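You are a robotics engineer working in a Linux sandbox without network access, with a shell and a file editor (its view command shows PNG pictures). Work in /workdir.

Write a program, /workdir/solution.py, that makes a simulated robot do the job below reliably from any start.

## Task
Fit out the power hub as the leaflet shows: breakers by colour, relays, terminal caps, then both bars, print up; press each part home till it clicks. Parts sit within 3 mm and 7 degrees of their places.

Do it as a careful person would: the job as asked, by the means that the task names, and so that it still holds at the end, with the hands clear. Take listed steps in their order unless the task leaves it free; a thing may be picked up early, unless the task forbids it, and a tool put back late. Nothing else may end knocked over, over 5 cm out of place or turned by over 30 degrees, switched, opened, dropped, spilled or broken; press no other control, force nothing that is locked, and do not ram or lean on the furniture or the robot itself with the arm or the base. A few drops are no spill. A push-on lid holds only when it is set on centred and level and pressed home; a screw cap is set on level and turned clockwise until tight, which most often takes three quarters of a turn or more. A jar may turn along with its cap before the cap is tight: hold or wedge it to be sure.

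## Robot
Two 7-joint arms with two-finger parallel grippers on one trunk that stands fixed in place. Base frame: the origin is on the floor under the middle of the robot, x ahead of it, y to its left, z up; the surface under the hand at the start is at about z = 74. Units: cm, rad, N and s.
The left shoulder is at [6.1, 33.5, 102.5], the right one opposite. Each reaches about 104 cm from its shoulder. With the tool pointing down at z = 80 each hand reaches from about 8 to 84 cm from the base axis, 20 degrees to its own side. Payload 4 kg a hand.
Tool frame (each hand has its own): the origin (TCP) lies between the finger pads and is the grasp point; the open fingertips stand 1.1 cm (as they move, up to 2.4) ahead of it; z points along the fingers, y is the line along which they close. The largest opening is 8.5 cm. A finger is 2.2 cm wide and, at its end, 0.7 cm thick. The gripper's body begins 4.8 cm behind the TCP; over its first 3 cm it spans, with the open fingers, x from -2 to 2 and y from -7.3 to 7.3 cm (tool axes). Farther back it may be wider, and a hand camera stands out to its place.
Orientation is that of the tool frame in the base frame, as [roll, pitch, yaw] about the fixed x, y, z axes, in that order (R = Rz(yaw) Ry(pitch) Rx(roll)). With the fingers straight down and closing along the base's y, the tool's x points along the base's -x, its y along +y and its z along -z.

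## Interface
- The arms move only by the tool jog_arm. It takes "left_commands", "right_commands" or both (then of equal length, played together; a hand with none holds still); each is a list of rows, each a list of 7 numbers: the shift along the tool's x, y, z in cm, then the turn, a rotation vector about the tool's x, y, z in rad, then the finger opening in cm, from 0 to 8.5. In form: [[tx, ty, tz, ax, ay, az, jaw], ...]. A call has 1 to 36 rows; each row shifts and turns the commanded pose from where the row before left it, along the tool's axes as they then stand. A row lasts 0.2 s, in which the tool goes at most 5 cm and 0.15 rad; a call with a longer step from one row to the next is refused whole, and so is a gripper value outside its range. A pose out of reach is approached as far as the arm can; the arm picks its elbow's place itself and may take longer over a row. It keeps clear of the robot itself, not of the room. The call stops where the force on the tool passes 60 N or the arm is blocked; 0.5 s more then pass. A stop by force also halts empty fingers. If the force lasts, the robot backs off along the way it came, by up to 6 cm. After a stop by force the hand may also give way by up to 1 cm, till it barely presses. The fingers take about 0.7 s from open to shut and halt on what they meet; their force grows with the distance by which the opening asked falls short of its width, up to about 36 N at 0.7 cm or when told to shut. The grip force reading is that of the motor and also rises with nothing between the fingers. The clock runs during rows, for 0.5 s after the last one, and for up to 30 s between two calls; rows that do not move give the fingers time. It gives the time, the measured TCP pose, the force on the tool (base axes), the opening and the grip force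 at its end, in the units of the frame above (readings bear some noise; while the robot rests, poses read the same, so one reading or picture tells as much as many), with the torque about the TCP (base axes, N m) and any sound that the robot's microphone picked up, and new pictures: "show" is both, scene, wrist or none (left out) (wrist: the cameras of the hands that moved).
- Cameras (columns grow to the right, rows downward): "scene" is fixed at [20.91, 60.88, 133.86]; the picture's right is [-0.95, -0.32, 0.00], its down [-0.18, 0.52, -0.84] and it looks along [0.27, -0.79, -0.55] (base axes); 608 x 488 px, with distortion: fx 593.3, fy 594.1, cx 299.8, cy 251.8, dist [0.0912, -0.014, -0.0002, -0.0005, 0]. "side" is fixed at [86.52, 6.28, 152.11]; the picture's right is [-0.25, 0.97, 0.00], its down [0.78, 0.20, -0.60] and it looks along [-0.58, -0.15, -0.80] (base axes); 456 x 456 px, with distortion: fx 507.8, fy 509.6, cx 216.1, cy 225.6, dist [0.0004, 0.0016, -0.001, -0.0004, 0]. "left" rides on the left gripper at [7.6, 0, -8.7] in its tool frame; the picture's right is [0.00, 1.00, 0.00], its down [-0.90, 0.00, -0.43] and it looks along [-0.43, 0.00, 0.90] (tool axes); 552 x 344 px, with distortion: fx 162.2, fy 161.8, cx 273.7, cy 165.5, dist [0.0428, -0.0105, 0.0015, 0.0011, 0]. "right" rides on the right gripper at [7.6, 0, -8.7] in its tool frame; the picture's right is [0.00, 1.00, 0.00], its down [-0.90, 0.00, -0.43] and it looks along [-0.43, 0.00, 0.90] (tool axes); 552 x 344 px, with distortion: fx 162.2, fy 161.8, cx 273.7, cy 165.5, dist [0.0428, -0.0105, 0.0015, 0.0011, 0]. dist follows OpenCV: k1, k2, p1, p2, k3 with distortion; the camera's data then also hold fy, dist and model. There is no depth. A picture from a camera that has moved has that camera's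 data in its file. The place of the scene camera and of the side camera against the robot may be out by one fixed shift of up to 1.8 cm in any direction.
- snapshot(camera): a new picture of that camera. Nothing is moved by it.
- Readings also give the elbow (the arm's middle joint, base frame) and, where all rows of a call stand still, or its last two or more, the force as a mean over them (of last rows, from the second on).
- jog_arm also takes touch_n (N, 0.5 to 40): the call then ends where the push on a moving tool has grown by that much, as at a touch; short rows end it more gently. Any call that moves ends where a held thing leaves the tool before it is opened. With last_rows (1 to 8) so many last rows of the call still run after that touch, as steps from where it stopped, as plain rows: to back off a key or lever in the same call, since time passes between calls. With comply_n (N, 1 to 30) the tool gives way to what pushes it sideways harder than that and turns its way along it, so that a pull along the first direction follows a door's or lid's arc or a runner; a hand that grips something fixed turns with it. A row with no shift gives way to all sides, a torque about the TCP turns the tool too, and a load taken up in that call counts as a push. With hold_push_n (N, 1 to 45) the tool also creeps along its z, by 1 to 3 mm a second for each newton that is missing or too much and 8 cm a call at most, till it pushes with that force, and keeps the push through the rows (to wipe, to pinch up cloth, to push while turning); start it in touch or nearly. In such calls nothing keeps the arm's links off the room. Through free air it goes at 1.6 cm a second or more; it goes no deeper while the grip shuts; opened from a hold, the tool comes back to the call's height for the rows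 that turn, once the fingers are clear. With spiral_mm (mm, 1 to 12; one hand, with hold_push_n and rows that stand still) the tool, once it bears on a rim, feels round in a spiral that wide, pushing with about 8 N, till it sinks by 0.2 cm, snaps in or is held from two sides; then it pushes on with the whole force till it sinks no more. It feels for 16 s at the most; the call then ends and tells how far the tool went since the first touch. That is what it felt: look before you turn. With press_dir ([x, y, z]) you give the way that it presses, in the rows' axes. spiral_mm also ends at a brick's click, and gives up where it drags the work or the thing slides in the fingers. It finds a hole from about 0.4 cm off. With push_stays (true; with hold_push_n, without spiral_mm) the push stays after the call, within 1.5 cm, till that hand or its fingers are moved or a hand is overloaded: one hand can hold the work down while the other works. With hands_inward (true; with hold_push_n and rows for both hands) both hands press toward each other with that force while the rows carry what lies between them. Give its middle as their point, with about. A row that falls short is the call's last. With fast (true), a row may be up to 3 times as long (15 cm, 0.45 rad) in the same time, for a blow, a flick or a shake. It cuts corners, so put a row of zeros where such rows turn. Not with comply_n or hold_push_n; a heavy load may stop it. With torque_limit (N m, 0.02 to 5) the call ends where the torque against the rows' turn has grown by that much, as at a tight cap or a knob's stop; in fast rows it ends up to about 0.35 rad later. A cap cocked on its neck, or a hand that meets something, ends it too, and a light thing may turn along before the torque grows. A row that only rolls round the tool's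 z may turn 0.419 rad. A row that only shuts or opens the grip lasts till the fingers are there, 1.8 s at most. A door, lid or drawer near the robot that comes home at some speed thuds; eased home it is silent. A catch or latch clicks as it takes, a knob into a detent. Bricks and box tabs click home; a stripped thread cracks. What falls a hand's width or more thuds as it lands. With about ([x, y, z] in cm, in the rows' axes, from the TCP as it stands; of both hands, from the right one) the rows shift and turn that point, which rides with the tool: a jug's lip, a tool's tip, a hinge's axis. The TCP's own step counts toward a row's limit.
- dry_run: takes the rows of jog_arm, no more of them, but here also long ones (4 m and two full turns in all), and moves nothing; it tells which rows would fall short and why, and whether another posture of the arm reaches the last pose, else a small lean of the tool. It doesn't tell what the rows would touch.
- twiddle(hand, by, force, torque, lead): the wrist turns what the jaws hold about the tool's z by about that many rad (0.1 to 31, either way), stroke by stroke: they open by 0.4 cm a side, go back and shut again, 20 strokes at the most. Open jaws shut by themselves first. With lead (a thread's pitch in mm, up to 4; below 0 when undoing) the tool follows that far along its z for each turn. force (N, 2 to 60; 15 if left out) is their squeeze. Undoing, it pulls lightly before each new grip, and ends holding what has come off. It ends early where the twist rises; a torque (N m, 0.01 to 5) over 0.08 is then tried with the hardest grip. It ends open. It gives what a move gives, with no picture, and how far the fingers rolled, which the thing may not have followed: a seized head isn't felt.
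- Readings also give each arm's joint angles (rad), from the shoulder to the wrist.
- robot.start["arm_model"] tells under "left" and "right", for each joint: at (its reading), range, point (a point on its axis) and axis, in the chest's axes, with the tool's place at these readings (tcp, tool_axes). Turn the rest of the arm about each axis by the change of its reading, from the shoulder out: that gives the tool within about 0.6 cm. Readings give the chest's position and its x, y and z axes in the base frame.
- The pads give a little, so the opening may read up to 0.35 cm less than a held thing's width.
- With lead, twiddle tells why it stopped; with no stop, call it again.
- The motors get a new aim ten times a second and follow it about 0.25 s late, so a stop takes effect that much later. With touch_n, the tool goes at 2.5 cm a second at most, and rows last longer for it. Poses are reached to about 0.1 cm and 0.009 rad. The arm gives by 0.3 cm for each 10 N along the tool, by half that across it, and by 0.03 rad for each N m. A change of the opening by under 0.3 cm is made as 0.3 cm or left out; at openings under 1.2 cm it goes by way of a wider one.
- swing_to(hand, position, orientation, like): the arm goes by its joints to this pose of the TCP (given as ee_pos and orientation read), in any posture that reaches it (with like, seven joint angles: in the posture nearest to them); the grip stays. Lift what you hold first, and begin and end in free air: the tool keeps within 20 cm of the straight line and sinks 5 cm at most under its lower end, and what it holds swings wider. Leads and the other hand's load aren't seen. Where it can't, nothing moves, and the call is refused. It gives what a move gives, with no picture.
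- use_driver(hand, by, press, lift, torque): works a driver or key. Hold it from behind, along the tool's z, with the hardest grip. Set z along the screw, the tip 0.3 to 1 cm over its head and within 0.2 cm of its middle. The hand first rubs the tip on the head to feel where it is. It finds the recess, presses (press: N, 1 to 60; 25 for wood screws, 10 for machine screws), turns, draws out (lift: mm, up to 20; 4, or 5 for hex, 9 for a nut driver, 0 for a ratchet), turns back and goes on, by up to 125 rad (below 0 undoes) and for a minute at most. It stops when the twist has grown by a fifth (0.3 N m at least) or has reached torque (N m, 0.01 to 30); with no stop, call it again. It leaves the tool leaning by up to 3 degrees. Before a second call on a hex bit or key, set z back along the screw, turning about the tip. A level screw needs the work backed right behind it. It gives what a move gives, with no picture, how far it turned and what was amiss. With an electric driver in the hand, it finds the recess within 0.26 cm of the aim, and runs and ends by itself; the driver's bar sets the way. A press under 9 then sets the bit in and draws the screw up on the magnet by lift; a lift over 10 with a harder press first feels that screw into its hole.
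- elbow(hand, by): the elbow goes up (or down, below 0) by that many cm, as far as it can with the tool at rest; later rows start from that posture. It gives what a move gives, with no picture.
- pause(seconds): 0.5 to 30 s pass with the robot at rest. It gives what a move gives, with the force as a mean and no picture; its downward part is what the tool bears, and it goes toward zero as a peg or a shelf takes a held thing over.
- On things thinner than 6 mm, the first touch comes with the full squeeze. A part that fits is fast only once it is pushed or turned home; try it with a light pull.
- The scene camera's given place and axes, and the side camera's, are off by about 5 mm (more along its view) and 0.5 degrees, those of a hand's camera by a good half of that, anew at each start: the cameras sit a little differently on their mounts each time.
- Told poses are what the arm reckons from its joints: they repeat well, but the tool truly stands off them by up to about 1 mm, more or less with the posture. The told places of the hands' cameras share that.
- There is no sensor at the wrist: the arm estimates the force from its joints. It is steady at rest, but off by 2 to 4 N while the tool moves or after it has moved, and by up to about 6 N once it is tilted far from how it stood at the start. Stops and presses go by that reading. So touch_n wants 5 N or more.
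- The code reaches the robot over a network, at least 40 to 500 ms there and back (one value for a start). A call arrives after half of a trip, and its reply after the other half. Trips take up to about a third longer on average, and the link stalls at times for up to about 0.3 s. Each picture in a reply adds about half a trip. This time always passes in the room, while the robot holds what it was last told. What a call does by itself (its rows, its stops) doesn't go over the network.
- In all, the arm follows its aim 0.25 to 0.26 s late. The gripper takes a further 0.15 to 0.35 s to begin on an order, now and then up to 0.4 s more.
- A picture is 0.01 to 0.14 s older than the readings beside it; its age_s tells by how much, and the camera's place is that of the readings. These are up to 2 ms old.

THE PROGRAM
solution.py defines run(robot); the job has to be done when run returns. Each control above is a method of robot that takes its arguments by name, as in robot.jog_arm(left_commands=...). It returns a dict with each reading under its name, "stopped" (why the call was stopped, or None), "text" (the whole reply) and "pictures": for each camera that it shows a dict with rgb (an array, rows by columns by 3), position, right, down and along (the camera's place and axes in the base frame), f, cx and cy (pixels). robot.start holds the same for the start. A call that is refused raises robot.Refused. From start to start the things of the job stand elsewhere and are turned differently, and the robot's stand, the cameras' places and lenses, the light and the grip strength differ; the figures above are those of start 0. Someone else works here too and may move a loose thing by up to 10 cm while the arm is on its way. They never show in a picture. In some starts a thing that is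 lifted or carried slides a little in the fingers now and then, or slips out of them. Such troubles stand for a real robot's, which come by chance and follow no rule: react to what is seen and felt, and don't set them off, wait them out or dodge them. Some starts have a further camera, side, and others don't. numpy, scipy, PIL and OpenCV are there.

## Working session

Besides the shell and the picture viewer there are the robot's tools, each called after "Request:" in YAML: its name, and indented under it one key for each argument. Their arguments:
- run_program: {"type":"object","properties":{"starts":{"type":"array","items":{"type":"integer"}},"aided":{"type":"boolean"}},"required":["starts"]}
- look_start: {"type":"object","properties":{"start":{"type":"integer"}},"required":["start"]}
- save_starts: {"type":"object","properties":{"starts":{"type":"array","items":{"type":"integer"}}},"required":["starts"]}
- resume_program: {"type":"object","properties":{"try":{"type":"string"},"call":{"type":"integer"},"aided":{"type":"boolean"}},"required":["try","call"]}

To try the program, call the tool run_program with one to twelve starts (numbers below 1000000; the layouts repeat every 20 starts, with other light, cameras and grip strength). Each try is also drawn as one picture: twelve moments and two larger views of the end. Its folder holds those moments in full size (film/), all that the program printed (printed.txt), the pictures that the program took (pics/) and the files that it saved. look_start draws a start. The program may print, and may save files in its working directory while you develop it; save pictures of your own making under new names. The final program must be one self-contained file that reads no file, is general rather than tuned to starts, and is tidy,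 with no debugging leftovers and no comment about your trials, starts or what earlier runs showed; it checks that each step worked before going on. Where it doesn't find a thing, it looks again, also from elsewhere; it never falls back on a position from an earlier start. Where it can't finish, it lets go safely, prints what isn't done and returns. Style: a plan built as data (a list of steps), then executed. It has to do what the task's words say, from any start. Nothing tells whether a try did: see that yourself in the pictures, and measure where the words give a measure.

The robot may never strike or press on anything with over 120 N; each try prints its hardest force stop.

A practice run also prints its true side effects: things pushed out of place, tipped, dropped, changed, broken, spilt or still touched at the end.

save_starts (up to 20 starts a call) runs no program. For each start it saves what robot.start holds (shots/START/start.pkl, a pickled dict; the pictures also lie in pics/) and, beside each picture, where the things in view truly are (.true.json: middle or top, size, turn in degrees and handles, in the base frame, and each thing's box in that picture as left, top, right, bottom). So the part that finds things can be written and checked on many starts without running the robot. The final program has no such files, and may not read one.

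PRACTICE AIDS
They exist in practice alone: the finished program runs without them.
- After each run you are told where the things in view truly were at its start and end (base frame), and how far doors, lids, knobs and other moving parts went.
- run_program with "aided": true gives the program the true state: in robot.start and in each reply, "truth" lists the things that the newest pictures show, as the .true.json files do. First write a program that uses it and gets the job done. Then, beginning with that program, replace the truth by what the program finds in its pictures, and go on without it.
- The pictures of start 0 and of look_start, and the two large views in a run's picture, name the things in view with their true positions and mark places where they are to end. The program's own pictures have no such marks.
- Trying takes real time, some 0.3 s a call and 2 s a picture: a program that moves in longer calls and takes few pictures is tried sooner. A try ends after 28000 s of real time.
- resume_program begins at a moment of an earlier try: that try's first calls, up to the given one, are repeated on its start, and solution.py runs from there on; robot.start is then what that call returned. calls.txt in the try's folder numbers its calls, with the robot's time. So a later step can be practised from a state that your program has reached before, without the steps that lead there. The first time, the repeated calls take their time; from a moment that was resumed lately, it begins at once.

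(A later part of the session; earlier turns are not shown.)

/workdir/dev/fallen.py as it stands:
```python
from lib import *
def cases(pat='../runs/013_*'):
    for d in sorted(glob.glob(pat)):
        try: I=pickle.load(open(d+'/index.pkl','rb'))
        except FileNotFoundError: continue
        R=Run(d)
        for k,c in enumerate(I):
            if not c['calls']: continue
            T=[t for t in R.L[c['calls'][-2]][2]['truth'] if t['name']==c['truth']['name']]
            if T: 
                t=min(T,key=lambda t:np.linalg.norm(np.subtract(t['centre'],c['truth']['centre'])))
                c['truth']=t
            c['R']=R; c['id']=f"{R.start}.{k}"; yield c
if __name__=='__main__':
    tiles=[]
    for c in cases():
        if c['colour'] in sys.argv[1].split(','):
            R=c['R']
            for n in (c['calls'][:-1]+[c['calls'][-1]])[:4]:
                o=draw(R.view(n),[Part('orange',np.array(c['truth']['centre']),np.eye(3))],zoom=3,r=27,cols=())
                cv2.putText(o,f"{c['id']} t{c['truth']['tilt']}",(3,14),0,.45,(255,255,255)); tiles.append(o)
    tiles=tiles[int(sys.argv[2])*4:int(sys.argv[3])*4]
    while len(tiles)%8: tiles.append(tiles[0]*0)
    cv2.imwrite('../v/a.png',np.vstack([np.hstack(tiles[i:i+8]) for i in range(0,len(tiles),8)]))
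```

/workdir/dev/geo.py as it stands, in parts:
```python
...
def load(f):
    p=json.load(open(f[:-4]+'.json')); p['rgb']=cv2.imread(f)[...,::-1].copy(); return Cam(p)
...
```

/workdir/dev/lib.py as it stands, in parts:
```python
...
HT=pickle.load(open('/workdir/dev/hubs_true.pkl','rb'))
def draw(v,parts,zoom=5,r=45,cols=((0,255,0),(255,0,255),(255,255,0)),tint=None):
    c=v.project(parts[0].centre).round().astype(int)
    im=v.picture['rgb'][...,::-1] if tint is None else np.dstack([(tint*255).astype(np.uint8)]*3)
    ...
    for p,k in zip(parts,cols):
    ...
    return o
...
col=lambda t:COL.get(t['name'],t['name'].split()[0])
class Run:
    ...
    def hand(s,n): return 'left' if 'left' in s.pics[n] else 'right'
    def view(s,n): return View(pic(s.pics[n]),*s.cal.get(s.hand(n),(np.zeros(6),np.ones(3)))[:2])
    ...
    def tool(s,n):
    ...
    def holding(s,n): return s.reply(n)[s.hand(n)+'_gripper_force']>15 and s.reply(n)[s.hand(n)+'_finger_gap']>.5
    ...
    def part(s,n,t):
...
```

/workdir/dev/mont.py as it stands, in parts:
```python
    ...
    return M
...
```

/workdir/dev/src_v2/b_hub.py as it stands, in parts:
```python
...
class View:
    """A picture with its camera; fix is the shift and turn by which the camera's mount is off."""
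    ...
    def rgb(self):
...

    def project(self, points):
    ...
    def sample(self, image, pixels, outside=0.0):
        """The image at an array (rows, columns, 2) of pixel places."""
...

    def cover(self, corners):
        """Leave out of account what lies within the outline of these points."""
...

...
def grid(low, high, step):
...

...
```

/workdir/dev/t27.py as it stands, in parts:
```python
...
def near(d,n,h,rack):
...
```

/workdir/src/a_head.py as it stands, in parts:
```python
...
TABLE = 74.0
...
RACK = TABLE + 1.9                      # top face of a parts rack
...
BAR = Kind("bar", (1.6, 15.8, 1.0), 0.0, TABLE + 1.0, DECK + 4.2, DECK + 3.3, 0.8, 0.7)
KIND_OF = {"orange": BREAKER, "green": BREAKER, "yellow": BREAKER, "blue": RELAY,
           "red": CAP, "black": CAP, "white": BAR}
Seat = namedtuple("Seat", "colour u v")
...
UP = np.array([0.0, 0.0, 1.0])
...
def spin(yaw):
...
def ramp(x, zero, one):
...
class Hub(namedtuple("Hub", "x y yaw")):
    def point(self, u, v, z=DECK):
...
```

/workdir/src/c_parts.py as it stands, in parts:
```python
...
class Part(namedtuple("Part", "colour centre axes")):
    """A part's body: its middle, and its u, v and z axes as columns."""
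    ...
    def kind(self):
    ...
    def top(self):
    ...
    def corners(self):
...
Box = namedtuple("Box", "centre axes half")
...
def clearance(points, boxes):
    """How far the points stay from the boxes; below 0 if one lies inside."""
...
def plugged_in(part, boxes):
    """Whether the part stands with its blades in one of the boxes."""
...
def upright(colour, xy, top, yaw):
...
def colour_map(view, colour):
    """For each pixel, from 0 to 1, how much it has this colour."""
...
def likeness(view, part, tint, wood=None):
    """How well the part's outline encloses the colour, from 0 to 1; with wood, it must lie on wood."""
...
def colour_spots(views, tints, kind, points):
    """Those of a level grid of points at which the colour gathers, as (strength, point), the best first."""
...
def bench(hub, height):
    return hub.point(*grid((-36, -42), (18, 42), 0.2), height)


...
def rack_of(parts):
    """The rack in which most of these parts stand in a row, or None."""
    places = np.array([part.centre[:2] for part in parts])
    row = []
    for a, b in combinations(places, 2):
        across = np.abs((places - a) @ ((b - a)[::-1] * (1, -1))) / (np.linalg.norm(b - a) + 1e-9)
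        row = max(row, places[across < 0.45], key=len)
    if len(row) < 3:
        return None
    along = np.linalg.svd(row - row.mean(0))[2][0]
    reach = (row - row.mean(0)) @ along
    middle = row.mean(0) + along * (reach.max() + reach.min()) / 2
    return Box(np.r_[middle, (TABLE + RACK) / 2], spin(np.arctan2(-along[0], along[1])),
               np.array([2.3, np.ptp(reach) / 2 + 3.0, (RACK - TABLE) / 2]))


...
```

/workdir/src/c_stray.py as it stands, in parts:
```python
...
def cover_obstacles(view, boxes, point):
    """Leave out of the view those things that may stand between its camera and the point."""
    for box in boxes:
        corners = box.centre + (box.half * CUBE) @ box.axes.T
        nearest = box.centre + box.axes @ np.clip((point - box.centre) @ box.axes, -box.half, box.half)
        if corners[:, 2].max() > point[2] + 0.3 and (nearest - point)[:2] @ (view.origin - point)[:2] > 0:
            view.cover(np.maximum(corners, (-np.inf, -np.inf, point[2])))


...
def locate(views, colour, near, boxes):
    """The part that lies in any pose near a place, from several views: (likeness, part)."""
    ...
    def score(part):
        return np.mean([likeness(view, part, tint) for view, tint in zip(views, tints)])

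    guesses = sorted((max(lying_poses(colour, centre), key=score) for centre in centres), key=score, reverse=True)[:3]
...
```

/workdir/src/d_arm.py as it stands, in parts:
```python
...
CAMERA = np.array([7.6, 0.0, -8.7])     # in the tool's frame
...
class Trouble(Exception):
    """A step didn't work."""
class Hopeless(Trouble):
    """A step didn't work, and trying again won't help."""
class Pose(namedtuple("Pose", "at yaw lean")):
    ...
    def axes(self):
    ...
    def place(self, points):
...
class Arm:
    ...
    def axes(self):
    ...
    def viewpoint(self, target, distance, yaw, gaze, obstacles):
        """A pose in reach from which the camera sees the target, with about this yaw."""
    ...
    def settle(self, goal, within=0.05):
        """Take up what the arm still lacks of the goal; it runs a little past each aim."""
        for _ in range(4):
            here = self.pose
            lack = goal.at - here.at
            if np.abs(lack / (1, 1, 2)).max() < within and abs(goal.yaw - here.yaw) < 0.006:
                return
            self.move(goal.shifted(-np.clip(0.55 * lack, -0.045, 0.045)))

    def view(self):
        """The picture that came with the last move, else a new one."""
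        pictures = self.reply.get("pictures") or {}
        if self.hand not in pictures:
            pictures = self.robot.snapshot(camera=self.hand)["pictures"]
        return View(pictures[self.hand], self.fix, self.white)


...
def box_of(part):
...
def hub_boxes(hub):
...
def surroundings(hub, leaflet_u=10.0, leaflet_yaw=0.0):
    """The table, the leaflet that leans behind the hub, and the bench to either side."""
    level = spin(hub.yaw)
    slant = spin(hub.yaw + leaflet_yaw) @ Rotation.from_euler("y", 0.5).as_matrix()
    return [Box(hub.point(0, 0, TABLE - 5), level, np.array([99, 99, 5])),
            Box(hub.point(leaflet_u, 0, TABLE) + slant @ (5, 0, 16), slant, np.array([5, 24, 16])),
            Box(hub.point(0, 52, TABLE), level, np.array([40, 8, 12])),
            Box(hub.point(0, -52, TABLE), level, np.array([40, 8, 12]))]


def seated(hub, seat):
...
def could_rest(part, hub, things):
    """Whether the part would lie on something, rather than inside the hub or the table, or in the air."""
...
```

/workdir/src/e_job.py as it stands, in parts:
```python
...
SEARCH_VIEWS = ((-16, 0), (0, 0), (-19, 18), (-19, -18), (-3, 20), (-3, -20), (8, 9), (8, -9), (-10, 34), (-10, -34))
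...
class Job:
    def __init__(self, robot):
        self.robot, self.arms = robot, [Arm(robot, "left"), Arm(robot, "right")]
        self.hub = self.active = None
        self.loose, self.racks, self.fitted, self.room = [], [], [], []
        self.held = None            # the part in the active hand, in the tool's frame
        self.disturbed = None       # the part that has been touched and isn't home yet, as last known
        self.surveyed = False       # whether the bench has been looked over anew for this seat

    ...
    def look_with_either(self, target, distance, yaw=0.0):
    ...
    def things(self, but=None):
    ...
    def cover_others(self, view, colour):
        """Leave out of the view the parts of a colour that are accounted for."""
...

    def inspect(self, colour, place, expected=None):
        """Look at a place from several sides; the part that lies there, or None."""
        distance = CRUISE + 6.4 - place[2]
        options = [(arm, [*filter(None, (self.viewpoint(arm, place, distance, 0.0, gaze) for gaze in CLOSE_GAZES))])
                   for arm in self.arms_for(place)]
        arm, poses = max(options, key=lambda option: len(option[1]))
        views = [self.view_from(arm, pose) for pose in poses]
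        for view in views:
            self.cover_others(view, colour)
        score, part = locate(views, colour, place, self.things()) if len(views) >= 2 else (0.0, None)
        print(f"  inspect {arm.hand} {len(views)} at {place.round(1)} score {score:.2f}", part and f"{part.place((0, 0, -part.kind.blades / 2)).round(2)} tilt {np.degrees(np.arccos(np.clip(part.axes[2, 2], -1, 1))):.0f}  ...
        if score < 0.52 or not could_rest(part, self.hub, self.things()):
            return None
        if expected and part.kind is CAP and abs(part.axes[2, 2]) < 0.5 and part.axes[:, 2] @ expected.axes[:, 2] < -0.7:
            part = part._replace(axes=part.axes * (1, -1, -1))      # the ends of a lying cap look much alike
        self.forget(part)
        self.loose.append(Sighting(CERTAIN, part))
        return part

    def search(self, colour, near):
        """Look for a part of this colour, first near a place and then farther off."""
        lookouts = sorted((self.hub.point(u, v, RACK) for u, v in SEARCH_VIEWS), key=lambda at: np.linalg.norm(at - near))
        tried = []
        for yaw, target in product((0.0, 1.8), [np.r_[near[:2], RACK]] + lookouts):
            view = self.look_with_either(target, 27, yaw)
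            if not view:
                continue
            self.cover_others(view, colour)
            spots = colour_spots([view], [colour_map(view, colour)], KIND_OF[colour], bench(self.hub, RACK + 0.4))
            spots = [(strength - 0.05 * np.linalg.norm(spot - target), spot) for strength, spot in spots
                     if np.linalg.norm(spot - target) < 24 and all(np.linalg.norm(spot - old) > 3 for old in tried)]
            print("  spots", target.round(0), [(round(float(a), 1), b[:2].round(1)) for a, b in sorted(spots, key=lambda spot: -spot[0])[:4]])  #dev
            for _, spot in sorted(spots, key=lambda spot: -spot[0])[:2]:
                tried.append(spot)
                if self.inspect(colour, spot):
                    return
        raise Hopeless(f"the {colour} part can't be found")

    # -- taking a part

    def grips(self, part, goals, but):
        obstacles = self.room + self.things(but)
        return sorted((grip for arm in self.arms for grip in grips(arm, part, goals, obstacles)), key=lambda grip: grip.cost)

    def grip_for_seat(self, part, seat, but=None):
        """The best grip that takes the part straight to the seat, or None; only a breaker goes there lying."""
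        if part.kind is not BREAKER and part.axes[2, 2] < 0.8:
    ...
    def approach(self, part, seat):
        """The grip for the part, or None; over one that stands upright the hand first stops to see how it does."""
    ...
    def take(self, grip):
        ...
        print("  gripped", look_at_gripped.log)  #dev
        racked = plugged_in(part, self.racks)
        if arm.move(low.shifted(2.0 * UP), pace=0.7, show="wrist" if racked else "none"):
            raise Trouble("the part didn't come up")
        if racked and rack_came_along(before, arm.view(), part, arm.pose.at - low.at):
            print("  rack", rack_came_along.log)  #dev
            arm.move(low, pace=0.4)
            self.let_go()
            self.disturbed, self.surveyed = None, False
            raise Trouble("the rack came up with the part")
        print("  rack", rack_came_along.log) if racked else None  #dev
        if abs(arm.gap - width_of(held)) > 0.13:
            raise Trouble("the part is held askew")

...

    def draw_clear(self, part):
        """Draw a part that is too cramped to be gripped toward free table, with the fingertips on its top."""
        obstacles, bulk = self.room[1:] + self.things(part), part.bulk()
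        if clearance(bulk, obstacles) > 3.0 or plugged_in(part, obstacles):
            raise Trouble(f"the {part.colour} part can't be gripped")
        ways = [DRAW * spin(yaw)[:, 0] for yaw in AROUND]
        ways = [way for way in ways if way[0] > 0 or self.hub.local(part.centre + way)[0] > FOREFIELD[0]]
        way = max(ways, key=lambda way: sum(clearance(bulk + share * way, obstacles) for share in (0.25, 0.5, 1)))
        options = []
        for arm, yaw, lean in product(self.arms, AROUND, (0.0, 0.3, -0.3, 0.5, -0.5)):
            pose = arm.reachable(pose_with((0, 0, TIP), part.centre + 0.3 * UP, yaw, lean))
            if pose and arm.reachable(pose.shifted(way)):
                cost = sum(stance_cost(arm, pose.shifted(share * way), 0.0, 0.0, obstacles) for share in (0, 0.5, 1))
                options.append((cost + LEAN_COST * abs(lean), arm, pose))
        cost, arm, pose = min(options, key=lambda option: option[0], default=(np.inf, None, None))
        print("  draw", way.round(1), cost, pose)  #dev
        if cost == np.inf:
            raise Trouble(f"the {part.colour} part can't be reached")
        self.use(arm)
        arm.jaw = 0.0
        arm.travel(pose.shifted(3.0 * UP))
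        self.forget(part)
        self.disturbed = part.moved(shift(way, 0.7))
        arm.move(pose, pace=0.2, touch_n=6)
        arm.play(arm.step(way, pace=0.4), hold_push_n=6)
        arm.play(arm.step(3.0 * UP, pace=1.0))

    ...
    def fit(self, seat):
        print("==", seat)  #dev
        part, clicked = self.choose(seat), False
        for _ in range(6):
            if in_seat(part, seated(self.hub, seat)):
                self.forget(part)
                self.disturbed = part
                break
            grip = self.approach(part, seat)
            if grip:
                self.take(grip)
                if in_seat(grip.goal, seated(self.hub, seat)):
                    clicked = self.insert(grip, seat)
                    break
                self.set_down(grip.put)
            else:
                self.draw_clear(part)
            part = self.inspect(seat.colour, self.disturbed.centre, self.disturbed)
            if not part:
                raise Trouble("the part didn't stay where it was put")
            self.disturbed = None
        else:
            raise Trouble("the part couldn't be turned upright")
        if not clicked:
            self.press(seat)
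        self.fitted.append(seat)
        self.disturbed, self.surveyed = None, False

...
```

View /workdir/v/a.png

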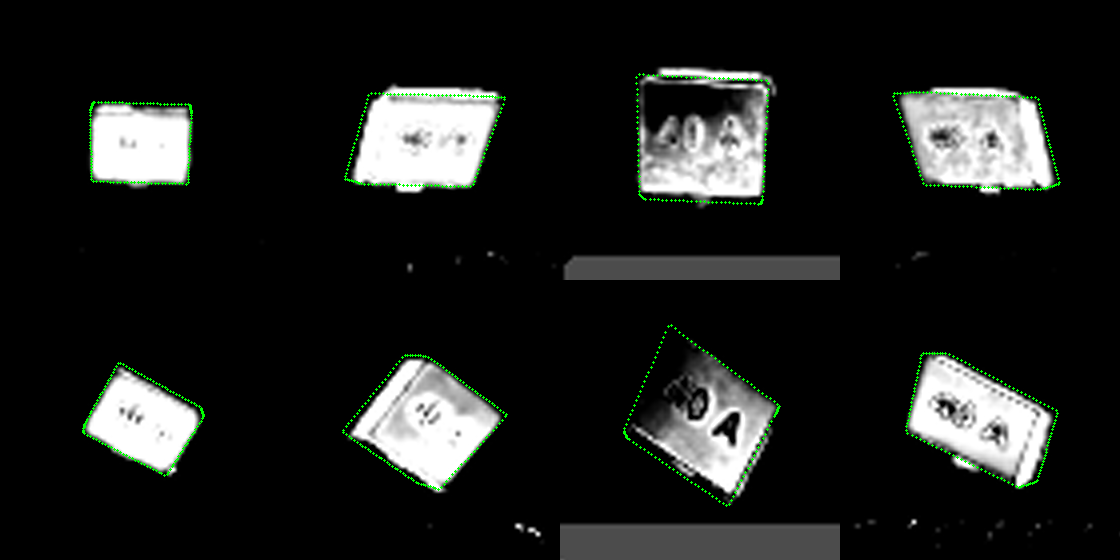

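```bash
cd /workdir/dev; grep "^loose" ../runs/016_start141/log.txt | sed -n 2p; grep "^loose" ../runs/016_start157/log.txt | sed -n 2p; cat > t28.py <<'E'
from lib import *
import re
T=[]
full={c[:3]:c for c in KIND_OF}
for s,ns,at in ((141,(62,63,64,65),(43.7,-7.5,76.3)),(157,(66,67,68,69),(59,-8.7,76.3))):
    R=Run(f'../runs/016_start{s}'); views=[R.view(n) for n in ns]; hub=R.cal['right'][2]
    line=[l for l in open(R.d+'/log.txt') if l.startswith('loose')][1]
    parts=[upright(full[c],(float(x),float(y)),KIND_OF[full[c]].rest,np.radians(float(a))) for c,w,x,y,a in re.findall(r'(\w+):([\d.]+):([-\d.]+),([-\d.]+),([-\d.]+)',line) if float(w)>.5]
    sc,p=locate(views,'orange',np.array(at),hub_boxes(hub)+[box_of(q) for q in parts]); print(sc,p.centre,p.axes[2],locate.log)
    row=[]
    for v in views:
        t=colour_map(v,'orange')*(1-.5*v.covered)+.3*v.covered
        row.append(draw(v,[p],zoom=4,r=35,tint=np.clip(t,0,1)))
    T.append(np.hstack(row))
cv2.imwrite('../v/a.png',np.vstack(T))
E
python3 t28.py
```

```text
loose bla:0.80:30.0,-5.9,-10 blu:0.71:55.9,-19.4,96 blu:0.68:56.2,19.2,69 gre:0.81:43.8,24.7,67 gre:0.77:34.4,-21.9,98 gre:0.72:38.3,-21.3,97 ora:0.87:36.5,27.9,64 ora:0.84:50.3,-20.0,96 ora:0.81:51.0,21.4,65 ora:0.71:47.4,23.1,66 ora:0.31:35.9,25.9,74 red:0.63:29.6,0.8,12 whi:0.84:35.2,-0.0,172 whi:0.82:42.3,-1.4,4 whi:0.60:35.6,2.4,171 whi:0.37:65.6,13.1,4 whi:0.24:67.6,-18.7,8 yel:0.88:42.3,-20.9,96 yel:0.86:40.1,26.4,66 yel:0.81:46.3,-20.5,98
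loose bla:0.84:52.8,-18.3,-2 bla:0.20:73.6,-27.3,-12 blu:0.73:72.7,-25.9,90 blu:0.35:74.5,21.8,76 blu:0.33:74.5,19.8,66 gre:0.92:55.1,-25.7,89 gre:0.80:61.2,18.1,98 gre:0.78:51.0,-25.6,91 ora:0.83:53.3,16.4,101 ora:0.82:69.0,19.6,102 ora:0.81:65.1,18.8,101 ora:0.67:67.1,-25.8,89 ora:0.18:67.3,18.1,65 red:0.76:55.4,9.1,3 whi:0.89:46.5,-12.2,173 whi:0.82:56.1,-6.2,171 whi:0.22:82.9,12.3,172 yel:0.84:57.3,17.2,94 yel:0.71:63.1,-25.8,89 yel:0.62:59.1,-25.7,89
0.654127817966808 [43.968 -7.749 74.18 ] [0.496 0.077 0.865] 0.72 0.59
0.7498233187980436 [58.621 -8.876 74.45 ] [-0.  1. -0.] 0.70 0.80
```

View /workdir/v/a.png

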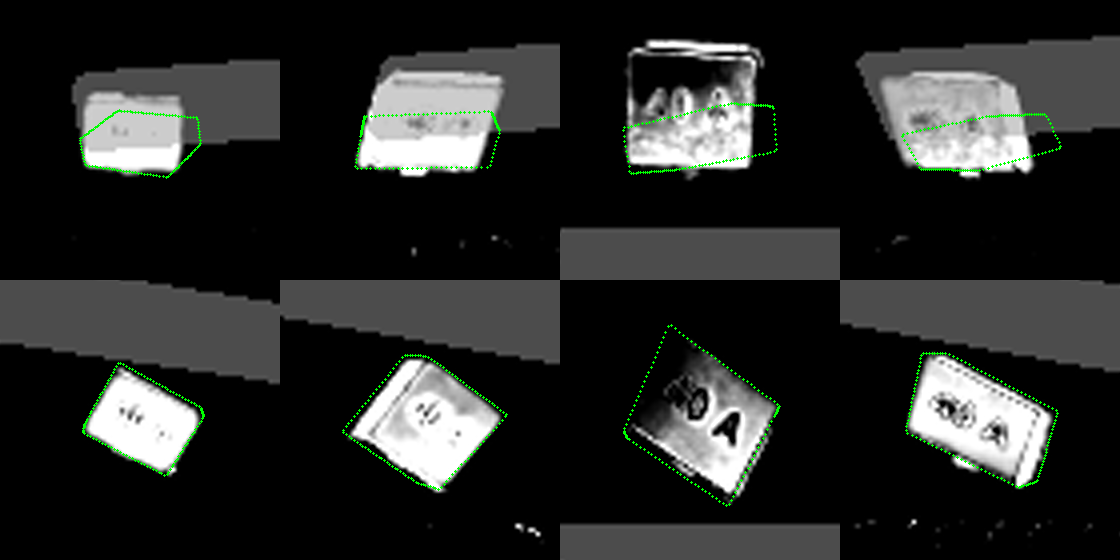

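```bash
cd /workdir/dev; cat > t29.py <<'E'
from lib import *
import re
full={c[:3]:c for c in KIND_OF}; rng=np.random.default_rng(0)
for s,ns,at in ((141,(62,63,64,65),(43.7,-7.5,76.3)),(157,(66,67,68,69),(59,-8.7,76.3))):
    R=Run(f'../runs/016_start{s}'); hub=R.cal['right'][2]
    line=[l for l in open(R.d+'/log.txt') if l.startswith('loose')][1]
    parts=[upright(full[c],(float(x),float(y)),KIND_OF[full[c]].rest,np.radians(float(a))) for c,w,x,y,a in re.findall(r'(\w+):([\d.]+):([-\d.]+),([-\d.]+),([-\d.]+)',line) if float(w)>.5]
    for k in range(6):
        views=[R.view(n) for n in ns]
        sc,p=locate(views,'orange',np.array(at)+rng.uniform(-.2,.2,3),hub_boxes(hub)+[box_of(q) for q in parts]); print(s,round(sc,2),p.centre,p.axes[2],locate.log)
E
python3 t29.py; cat ../runs/016_start157/calls.txt | sed -n 60,70p | tr '\n' ' '
```

```text
141 0.65 [44.044 -7.877 74.001] [ 0.946 -0.024  0.323] 0.73 0.56
141 0.66 [43.991 -7.737 74.135] [0.493 0.086 0.866] 0.72 0.60
141 0.68 [43.977 -7.93  73.828] [0.123 0.202 0.972] 0.75 0.62
141 0.69 [43.955 -7.932 73.864] [0.157 0.209 0.965] 0.75 0.63
141 0.73 [43.905 -7.989 73.902] [0.056 0.274 0.96 ] 0.75 0.71
141 0.79 [43.577 -7.988 74.397] [-0.02   0.986 -0.167] 0.74 0.85
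157 0.75 [58.62  -8.876 74.45 ] [ 0. -1. -0.] 0.70 0.80
157 0.62 [59.052 -8.749 73.669] [ 0.981  0.196 -0.007] 0.63 0.61
157 0.59 [59.021 -8.789 73.68 ] [0.979 0.201 0.037] 0.63 0.55
157 0.75 [58.621 -8.876 74.45 ] [-0.  1. -0.] 0.70 0.80
157 0.62 [58.607 -8.836 74.554] [ 0.238 -0.63  -0.739] 0.69 0.54
157 0.62 [59.052 -8.746 73.667] [ 0.98   0.197 -0.005] 0.63 0.61
60 156.6 s jog_arm 61 161.0 s jog_arm 62 162.8 s jog_arm 63 164.0 s jog_arm 64 165.2 s jog_arm 65 167.2 s jog_arm 66 169.2 s jog_arm 67 172.0 s jog_arm 68 174.7 s jog_arm 69 177.5 s jog_arm 70 184.1 s jog_arm 
```

```bash
cd /workdir/dev; cat > mkreg.py <<'E'
# regression set for locate: (id, colour, truth, near, views(run dir, calls), boxes, covers)
from lib import *
from fallen import cases
import re
out=[]
for c in cases():
    R=c['R']; t=c['truth']; hub=R.cal[R.hand(c['calls'][0])][2]; tc=np.array(t['centre'])+np.r_[np.array(hub[:2])-R.hub0[:2],0]
    known=[seated(hub,Seat(*s)) for s in c['fitted']]+[p for p in (Part(*x) for x in c['loose']) if np.linalg.norm(p.centre-tc)>1.5]
    out.append(dict(id=c['id'],colour=c['colour'],tc=tc,tilt=t['tilt'],d=R.d,calls=c['calls'][:-1],hub=tuple(hub),known=[tuple(p) for p in known],racks=[tuple(b) for b in c['racks']]))
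for d in sorted(glob.glob('../runs/01[5-9]_*')):
    R=Run(d); txt=open(d+'/log.txt').read()
    racks=[(np.array(c,float),spin(np.radians(float(y))),np.array([2.3,float(h),.95])) for c,y,h in ((eval(a),b,e) for a,b,e in re.findall(r'array\((\[.*?\])\), np.float64\((.*?)\), np.float64\((.*?)\)',re.findall(r'^racks.*',txt,re.M)[1]))]
    ns=[n for n in sorted(R.pics) if n>22 and 84.3<R.tool(n)[0][2]<88 and not R.holding(n)]
    groups=[]
    for n in ns:
        if groups and n==groups[-1][-1]+1 and len(groups[-1])<4: groups[-1].append(n)
        else: groups.append([n])
    last=None
    for g in groups:
        if len(g)<3: continue
        V=[R.view(n) for n in g]; T=R.L[g[-1]][2]['truth']; hub=R.cal[R.hand(g[0])][2]; off=np.r_[np.array(hub[:2])-R.hub0[:2],0]
        aim=V[0].origin+V[0].axes.T@np.array([0,0,1.])*0
        at,ax=R.tool(g[0]); aim=at+ax@(CAMERA+17.5*np.array([-.38,0,1]))
        T=[t for t in T if 'hub' not in t['name']]
        if not T: continue
        t=min(T,key=lambda t:np.linalg.norm((t['centre']-aim)[:2])-3*(t['tilt']>8))
        if np.linalg.norm((t['centre']-aim)[:2])>3.2 or (t['tilt']<8 and t['centre'][2]>76.2) or t['centre']==last: continue
        last=t['centre']
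        known=[Part(col(x),np.array(x['centre'])+off+[0,0,KIND_OF[col(x)].blades/2],spin(np.radians(x['yaw'])+np.pi/2)) for x in T if x is not t and x['tilt']<8]
        out.append(dict(id=f"{R.start}.{g[0]}",colour=col(t),tc=np.array(t['centre'])+off,tilt=t['tilt'],d=d,calls=g,hub=tuple(hub),known=[tuple(p) for p in known],racks=racks))
pickle.dump(out,open('reg.pkl','wb')); print(len(out))
E
cat > reg.py <<'E'
from lib import *
from multiprocessing import Pool
cv2.setNumThreads(1)
C=pickle.load(open('reg.pkl','rb')); runs={}
def one(c):
    R=runs.setdefault(c['d'],None) or Run(c['d']); runs[c['d']]=R
    rng=np.random.default_rng(int(sys.argv[1])+len(c['id'])+c['calls'][0]); views=[R.view(n) for n in c['calls']]; hub=Hub(*c['hub']); known=[Part(*p) for p in c['known']]
    for v in views:
        for p in known:
            if p.colour==c['colour']: v.cover(p.place(p.corners()))
    boxes=hub_boxes(hub)+[box_of(p) for p in known]+[Box(*b) for b in c['racks']]
    t0=time.time(); sc,p=locate(views,c['colour'],c['tc']+np.r_[rng.uniform(-1.5,1.5,2),0],boxes)
    if p is None: return f"{c['id']} {c['colour']} NONE",0,0
    err=p.place((0,0,-p.kind.blades/2))-c['tc']; tilt=np.degrees(np.arccos(np.clip(p.axes[2,2],-1,1)))
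    bad=np.linalg.norm(err)>.33 or abs(tilt-c['tilt'])>8 or not could_rest(p,hub,boxes)
    return (f"{c['id']} {c['colour'][:3]} {locate.log} {err.round(2)} tilt {tilt:.0f}/{c['tilt']} z {c['tc'][2]} rest {could_rest(p,hub,boxes)}" if bad else None),sc,time.time()-t0
if __name__=='__main__':
    sel=[c for c in C if len(sys.argv)<3 or c['id'] in sys.argv[2].split(',') or c['colour'] in sys.argv[2].split(',')]
    with Pool(2) as P: res=P.map(one,sel,4)
    for r in res:
        if r[0]: print(r[0])
    print(len(res),'bad',sum(bool(r[0]) for r in res),'lowest good',np.sort([r[1] for r in res if not r[0]])[:5].round(2),'time',np.mean([r[2] for r in res]).round(1))
E
export OMP_NUM_THREADS=1; python3 mkreg.py; time python3 reg.py 0
```

```text
113
116.2 green NONE
113 bad 1 lowest good [0.61 0.63 0.67 0.68 0.68] time 2.3
real	2m14.688s
user	4m25.937s
sys	0m0.517s
```

```bash
cd /workdir; python3 - <<'E'
def sub(f,a,b):
    s=open(f).read(); assert s.count(a)==1,(f,a,s.count(a)); open(f,'w').write(s.replace(a,b))
f='src/c_stray.py'
sub(f,"if corners[:, 2].max() > point[2] + 0.3 and","if corners[:, 2].max() > max(point[2] + 0.3, BAR.rest + 0.2) and")
sub(f,'''        return np.mean([likeness(view, part, tint) for view, tint in zip(views, tints)])
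''','''        sunk = TABLE - part.place(part.corners())[:, 2].min()
        return np.mean([likeness(view, part, tint) for view, tint in zip(views, tints)]) - 0.2 * ramp(sunk, 0.2, 1.0)
''')
E
cd dev; export OMP_NUM_THREADS=1; python3 t29.py; python3 - <<'E'
from lib import *
R=Run('../runs/016_start157'); v=R.view(68)
for d in ((0,0),(-.8,.3),(-1,-.5),(.5,0)):
    c=v.project(np.array([58.6+d[0],-8.9+d[1],74.9])).round().astype(int); print(cv2.cvtColor(v.rgb[c[1]:c[1]+1,c[0]:c[0]+1],cv2.COLOR_RGB2HSV))
hsv=cv2.cvtColor(v.rgb,cv2.COLOR_RGB2HSV); w=colour_map(v,'wood')>.5; print(np.median(hsv[w],0))
E
```

```text
141 0.82 [43.529 -7.994 74.45 ] [ 0. -1. -0.] 0.73 0.91
141 0.82 [43.528 -7.993 74.45 ] [ 0. -1. -0.] 0.73 0.91
141 0.82 [43.528 -7.994 74.45 ] [ 0. -1. -0.] 0.73 0.91
141 0.82 [43.528 -7.994 74.45 ] [ 0. -1. -0.] 0.73 0.91
141 0.82 [43.528 -7.993 74.45 ] [ 0. -1. -0.] 0.73 0.91
141 0.82 [43.528 -7.994 74.45 ] [ 0. -1. -0.] 0.73 0.91
157 0.75 [58.621 -8.875 74.45 ] [-0.  1. -0.] 0.70 0.80
157 0.75 [58.621 -8.875 74.45 ] [-0.  1. -0.] 0.70 0.80
157 0.75 [58.621 -8.876 74.45 ] [-0.  1. -0.] 0.70 0.80
157 0.75 [58.621 -8.875 74.45 ] [-0.  1. -0.] 0.70 0.80
157 0.75 [58.621 -8.875 74.45 ] [-0.  1. -0.] 0.70 0.80
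157 0.75 [58.621 -8.875 74.45 ] [-0.  1. -0.] 0.70 0.79
[[[ 17.974   0.492 205.   ]]]
[[[ 21.99    0.456 255.   ]]]
[[[ 23.023   0.344 255.   ]]]
[[[ 21.347   0.52  255.   ]]]
[ 35.205   0.443 209.   ]
```

```bash
cd /workdir/dev; python3 - <<'E'
import cv2,numpy as np,glob
T=[]
for n in (0,5,7,11,16,19):
    f=sorted(glob.glob(f'../shots/{n}/pics/*scene.png'))[0]; T.append(cv2.resize(cv2.imread(f),(456,366),interpolation=cv2.INTER_AREA))
cv2.imwrite('../v/a.png',np.vstack([np.hstack(T[:3]),np.hstack(T[3:])]))
E
```

```text
(no output)
```

View /workdir/v/a.png

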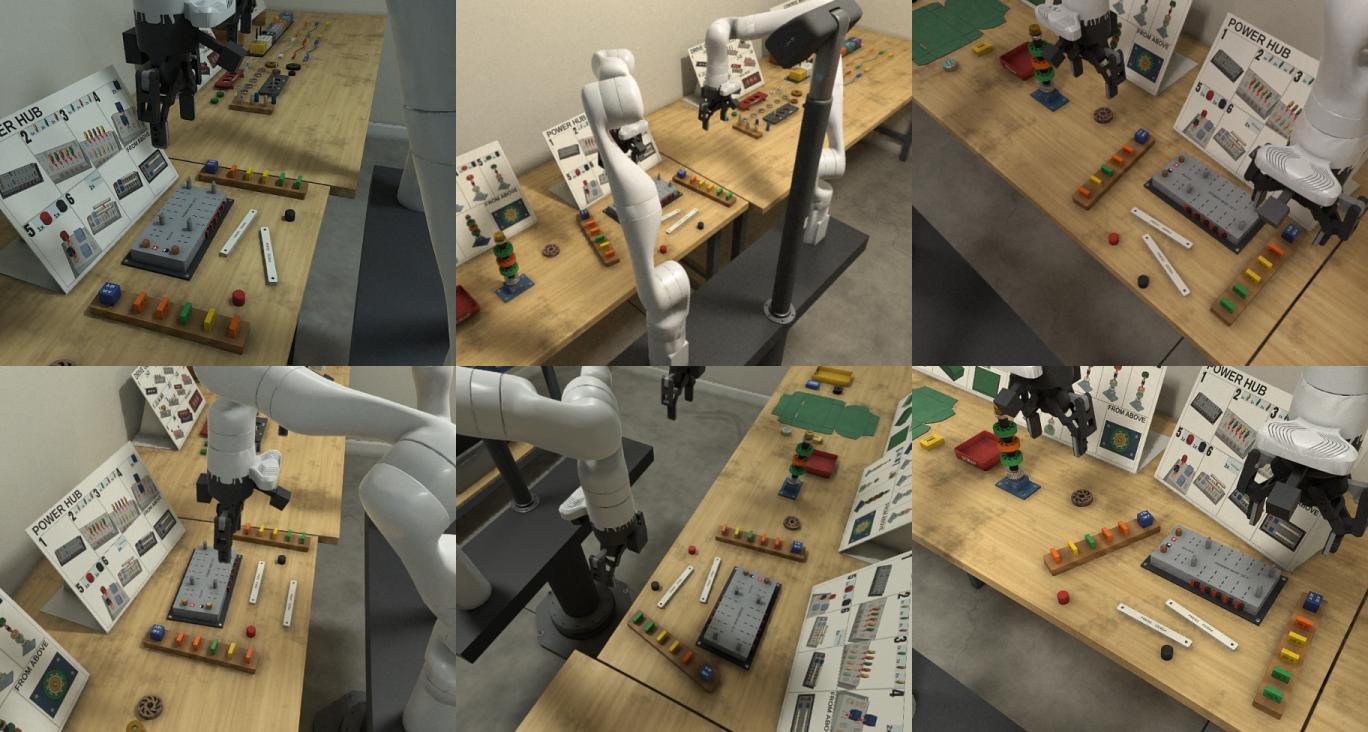

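```bash
cd /workdir/dev; cat > t30.py <<'E'
from lib import *
T=[]
for n in (7,16,19,5):
    S=pickle.load(open(f'../shots/{n}/start.pkl','rb')); v=View(S['pictures']['scene']); hub=Hub(*HT[n],0)
    u,w=np.meshgrid(np.arange(25,-35,-.25),np.arange(75,-75,-.25),indexing='ij')
    im=v.sample(v.picture['rgb'],v.project(hub.point(u,w,TABLE)))[...,::-1].copy()
    for k in range(-70,71,10): cv2.putText(im,str(k),(int((75-k)*4)-8,10),0,.35,(0,255,0)); cv2.line(im,(int((75-k)*4),12),(int((75-k)*4),240),(0,255,0),1) if abs(k) in(40,50) else 0
    T.append(im)
cv2.imwrite('../v/a.png',np.vstack([np.hstack(T[:2]),np.hstack(T[2:])]))
E
python3 t30.py
```

```text
(no output)
```

View /workdir/v/a.png

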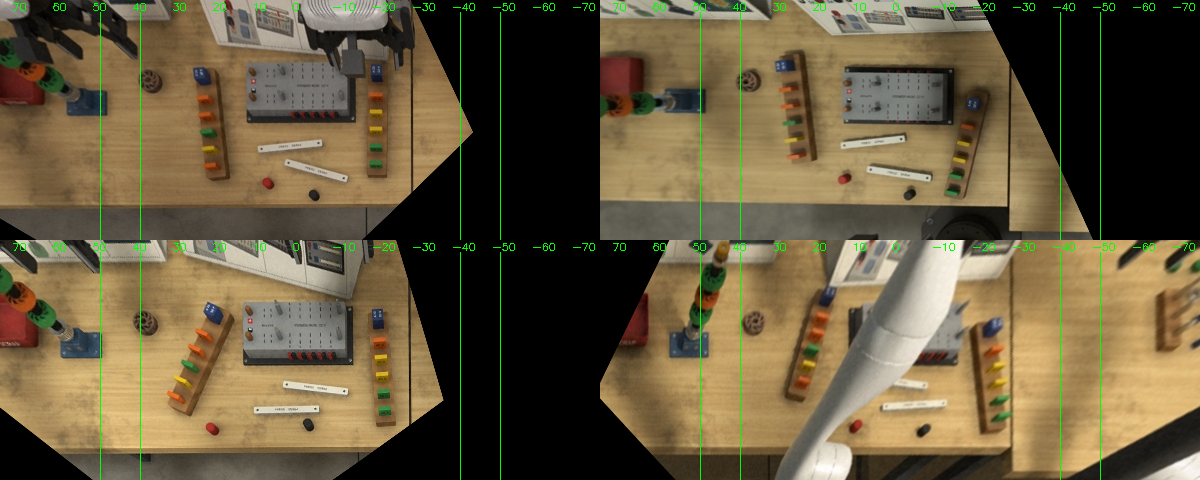

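```bash
cd /workdir; python3 - <<'E'
def sub(f,a,b):
    s=open(f).read(); assert s.count(a)==1,(f,a,s.count(a)); open(f,'w').write(s.replace(a,b))
sub('src/d_arm.py','hub.point(0, 52, TABLE)','hub.point(0, 56, TABLE)')
sub('src/d_arm.py','hub.point(0, -52, TABLE)','hub.point(0, -56, TABLE)')
sub('src/c_parts.py','grid((-36, -42), (18, 42), 0.2)','grid((-36, -46), (18, 46), 0.2)')
sub('src/c_parts.py','''    """The rack in which most of these parts stand in a row, or None."""''','''    """The rack in which most of these parts stand in a row, with a margin round it; or None."""''')
sub('src/c_parts.py','np.array([2.3, np.ptp(reach) / 2 + 3.0,','np.array([2.75, np.ptp(reach) / 2 + 3.3,')
sub('src/d_arm.py','''            if np.abs(lack / (1, 1, 2)).max() < within and abs(goal.yaw - here.yaw) < 0.006:
                return
''','''            there = np.abs(lack / (1, 1, 2)).max() < within and abs(goal.yaw - here.yaw) < 0.006
            if there or np.linalg.norm(self.force) > 8.5:
                return
''')
f='src/e_job.py'
sub(f,'''    def inspect(self, colour, place, expected=None):''','''    def inspect(self, colour, place, yaw=0.0, expected=None):''')
sub(f,'self.viewpoint(arm, place, distance, 0.0, gaze)','self.viewpoint(arm, place, distance, yaw, gaze)')
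sub(f,'self.inspect(seat.colour, self.disturbed.centre, self.disturbed)','self.inspect(seat.colour, self.disturbed.centre, expected=self.disturbed)')
s=open(f).read(); a=s.index('    def search(self'); b=s.index('    # -- taking a part')
s=s[:a]+'''    def search_from(self, colour, targets, yaw):
        """Look toward each of the places and inspect what has the colour; the first part found, or None."""
        tried = []
        for target in targets:
            view = self.look_with_either(target, 27, yaw)
            if not view:
                continue
            self.cover_others(view, colour)
            spots = colour_spots([view], [colour_map(view, colour)], KIND_OF[colour], bench(self.hub, RACK + 0.4))
            spots = [(strength - 0.05 * np.linalg.norm(spot - target), spot) for strength, spot in spots
                     if np.linalg.norm(spot - target) < 24 and all(np.linalg.norm(spot - old) > 3 for old in tried)]
            print("  spots", target.round(0), [(round(float(a), 1), b[:2].round(1)) for a, b in sorted(spots, key=lambda spot: -spot[0])[:4]])  #dev
            for _, spot in sorted(spots, key=lambda spot: -spot[0])[:2]:
                tried.append(spot)
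                part = self.inspect(colour, spot, yaw)
                if part:
                    return part
        return None

    def search(self, colour, near):
        """Look for a part of this colour, first near a place, then farther off, then all over from another side."""
        lookouts = sorted((self.hub.point(u, v, RACK) for u, v in SEARCH_VIEWS), key=lambda at: np.linalg.norm(at - near))
        if not any(self.search_from(colour, [np.r_[near[:2], RACK]] + lookouts, yaw) for yaw in (0.0, 0.9, 2.2)):
            raise Hopeless(f"the {colour} part can't be found")

'''+s[b:]
open(f,'w').write(s)
sub(f,'''    def draw_clear(self, part):
        """Draw a part that is too cramped to be gripped toward free table, with the fingertips on its top."""
        obstacles, bulk = self.room[1:] + self.things(part), part.bulk()
        if clearance(bulk, obstacles) > 3.0 or plugged_in(part, obstacles):
            raise Trouble(f"the {part.colour} part can't be gripped")
''','''    def lies_cramped(self, part):
        obstacles = self.room[1:] + self.things(part)
        return clearance(part.bulk(), obstacles) < 4.0 and not plugged_in(part, obstacles)

    def draw_clear(self, part):
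        """Draw a part that can't be gripped where it lies toward free table, with the fingertips on its top."""
        if not self.lies_cramped(part):
            raise Trouble(f"the {part.colour} part can't be gripped")
        obstacles, bulk = self.room[1:] + self.things(part), part.bulk() + 0.5 * UP
''')
sub(f,'''            grip = self.approach(part, seat)
            if grip:
                self.take(grip)
''','''            grip = None if self.balked and self.lies_cramped(part) else self.approach(part, seat)
            self.balked = bool(grip)
            if grip:
                self.take(grip)
                self.balked = False
''')
sub(f,'''        self.surveyed = False       # whether''','''        self.balked = False         # whether the last try to take a part has failed
        self.surveyed = False       # whether''')
sub(f,"        self.disturbed, self.surveyed = None, False\n\n    def check","        self.disturbed, self.balked, self.surveyed = None, False, False\n\n    def check")
E
python3 dev/build.py dev leans; cd dev; export OMP_NUM_THREADS=1; (python3 t16.py 0 1 2 3 4 5 6 7 8 9 > /tmp/a.txt & python3 t16.py 10 11 12 13 14 15 16 17 18 19 > /tmp/b.txt; wait); cat /tmp/a.txt /tmp/b.txt
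```

```text
1898 lines
0 l7 l3 l4 r4 r5 l7 l3 r4 r3 r5 l2 r2 r2 r1 r6 r6 20s
1 l6 l3 l3 r4 r5 l6 l3 r4 r3 r5 r1 l2 l1 l2 l6 l6 21s
2 l7 l3 l4 r4 r5 l7 l3 r4 r3 r5 r0 l2 l1 r3 r6 r6 21s
3 l7/0.10 l3 l3 r4 r5 l6 l3 r4 r3 r5 r1 l2 l1 l1 l6 l6 21s
4 l8/-0.20 l3 l3 r4 r6 l6 l3 l4 r4 r6 r1 l2 l1 l2 l6 l6 22s
5 l7 l3 l4 r4 r5 l7 l3 r4 r3 r5 r2 l2 l1 l2 l7 l7 21s
6 l6 l3 l3 r4 r5 l6 l3 r4 r3 r5 l2 r2 l3 l3 l6/-0.05 l6 21s
7 l7 l3 l4 r4 r5 l7/0.05 l5/0.10 r4 r3 r5 l2 r2 r2/-0.05 r1 r6 r6 20s
8 l6 l3 l4/0.05 r4 r5 l7/0.10 l5/0.15 r5/0.05 r3 r5 l2/-0.05 r3/-0.05 l3 l3 r8/-0.10 r6 20s
9 l6 l3 l3 r4 r5 l6 l3 r4 r3 r5 l2 r3 l3 l1 l11/-0.10 l6 21s
10 l7 l3 l3 r4 r5 l7 l3 r4 r3 r5 l2 r2 l3 r3 r6 r6 20s
11 l6 l3 l3 r4 r5 l6 l3 r4 r3 r5 r1 l2 l1 l2 l6 l6 20s
12 l7 l3 l4 r4 r5 l7 l3 r4 r3 r5 r0 l2 l1 l1 l6 r7 20s
13 l7 l3 l4 r4 r5 l7 l3 r4 r3 r5 r2 l2 l1 r4/-0.15 r6 r6 20s
14 l7 l3 l4 r4 r5 r5 r4 r3 r3 r7 r0 l2 l1 r3 r6 r6 21s
15 l6 l3 l3 r4 r5 l6 l3 r4 r3 r5 l2 r3 l3 l2 l6 l6 23s
16 l8/0.20 l6/0.25 r4 r3 r6 l10/0.35 l9/-0.40 r6/0.15 r7/-0.15 r6/0.10 r8/0.25 l5/-0.20 l5/-0.25 l3/-0.05 r10/-0.40 r6 18s
17 l7/0.05 l5/0.10 l6/0.15 r4 r5 l8/0.20 r6 r3 r3 r5 r4/-0.20 l2 l3/-0.10 r3 r6 r6 19s
18 l7 l3 l4 r4 r5 l7/0.05 l5/0.10 r4 r3 r5 l2 r4/-0.10 r2/-0.05 r1 r6 r6 20s
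19 l6 l3 l3 r4 r5 l6 l3 r4 r3 r5 l2 r3 l3 l1 l6 l6 20s
```

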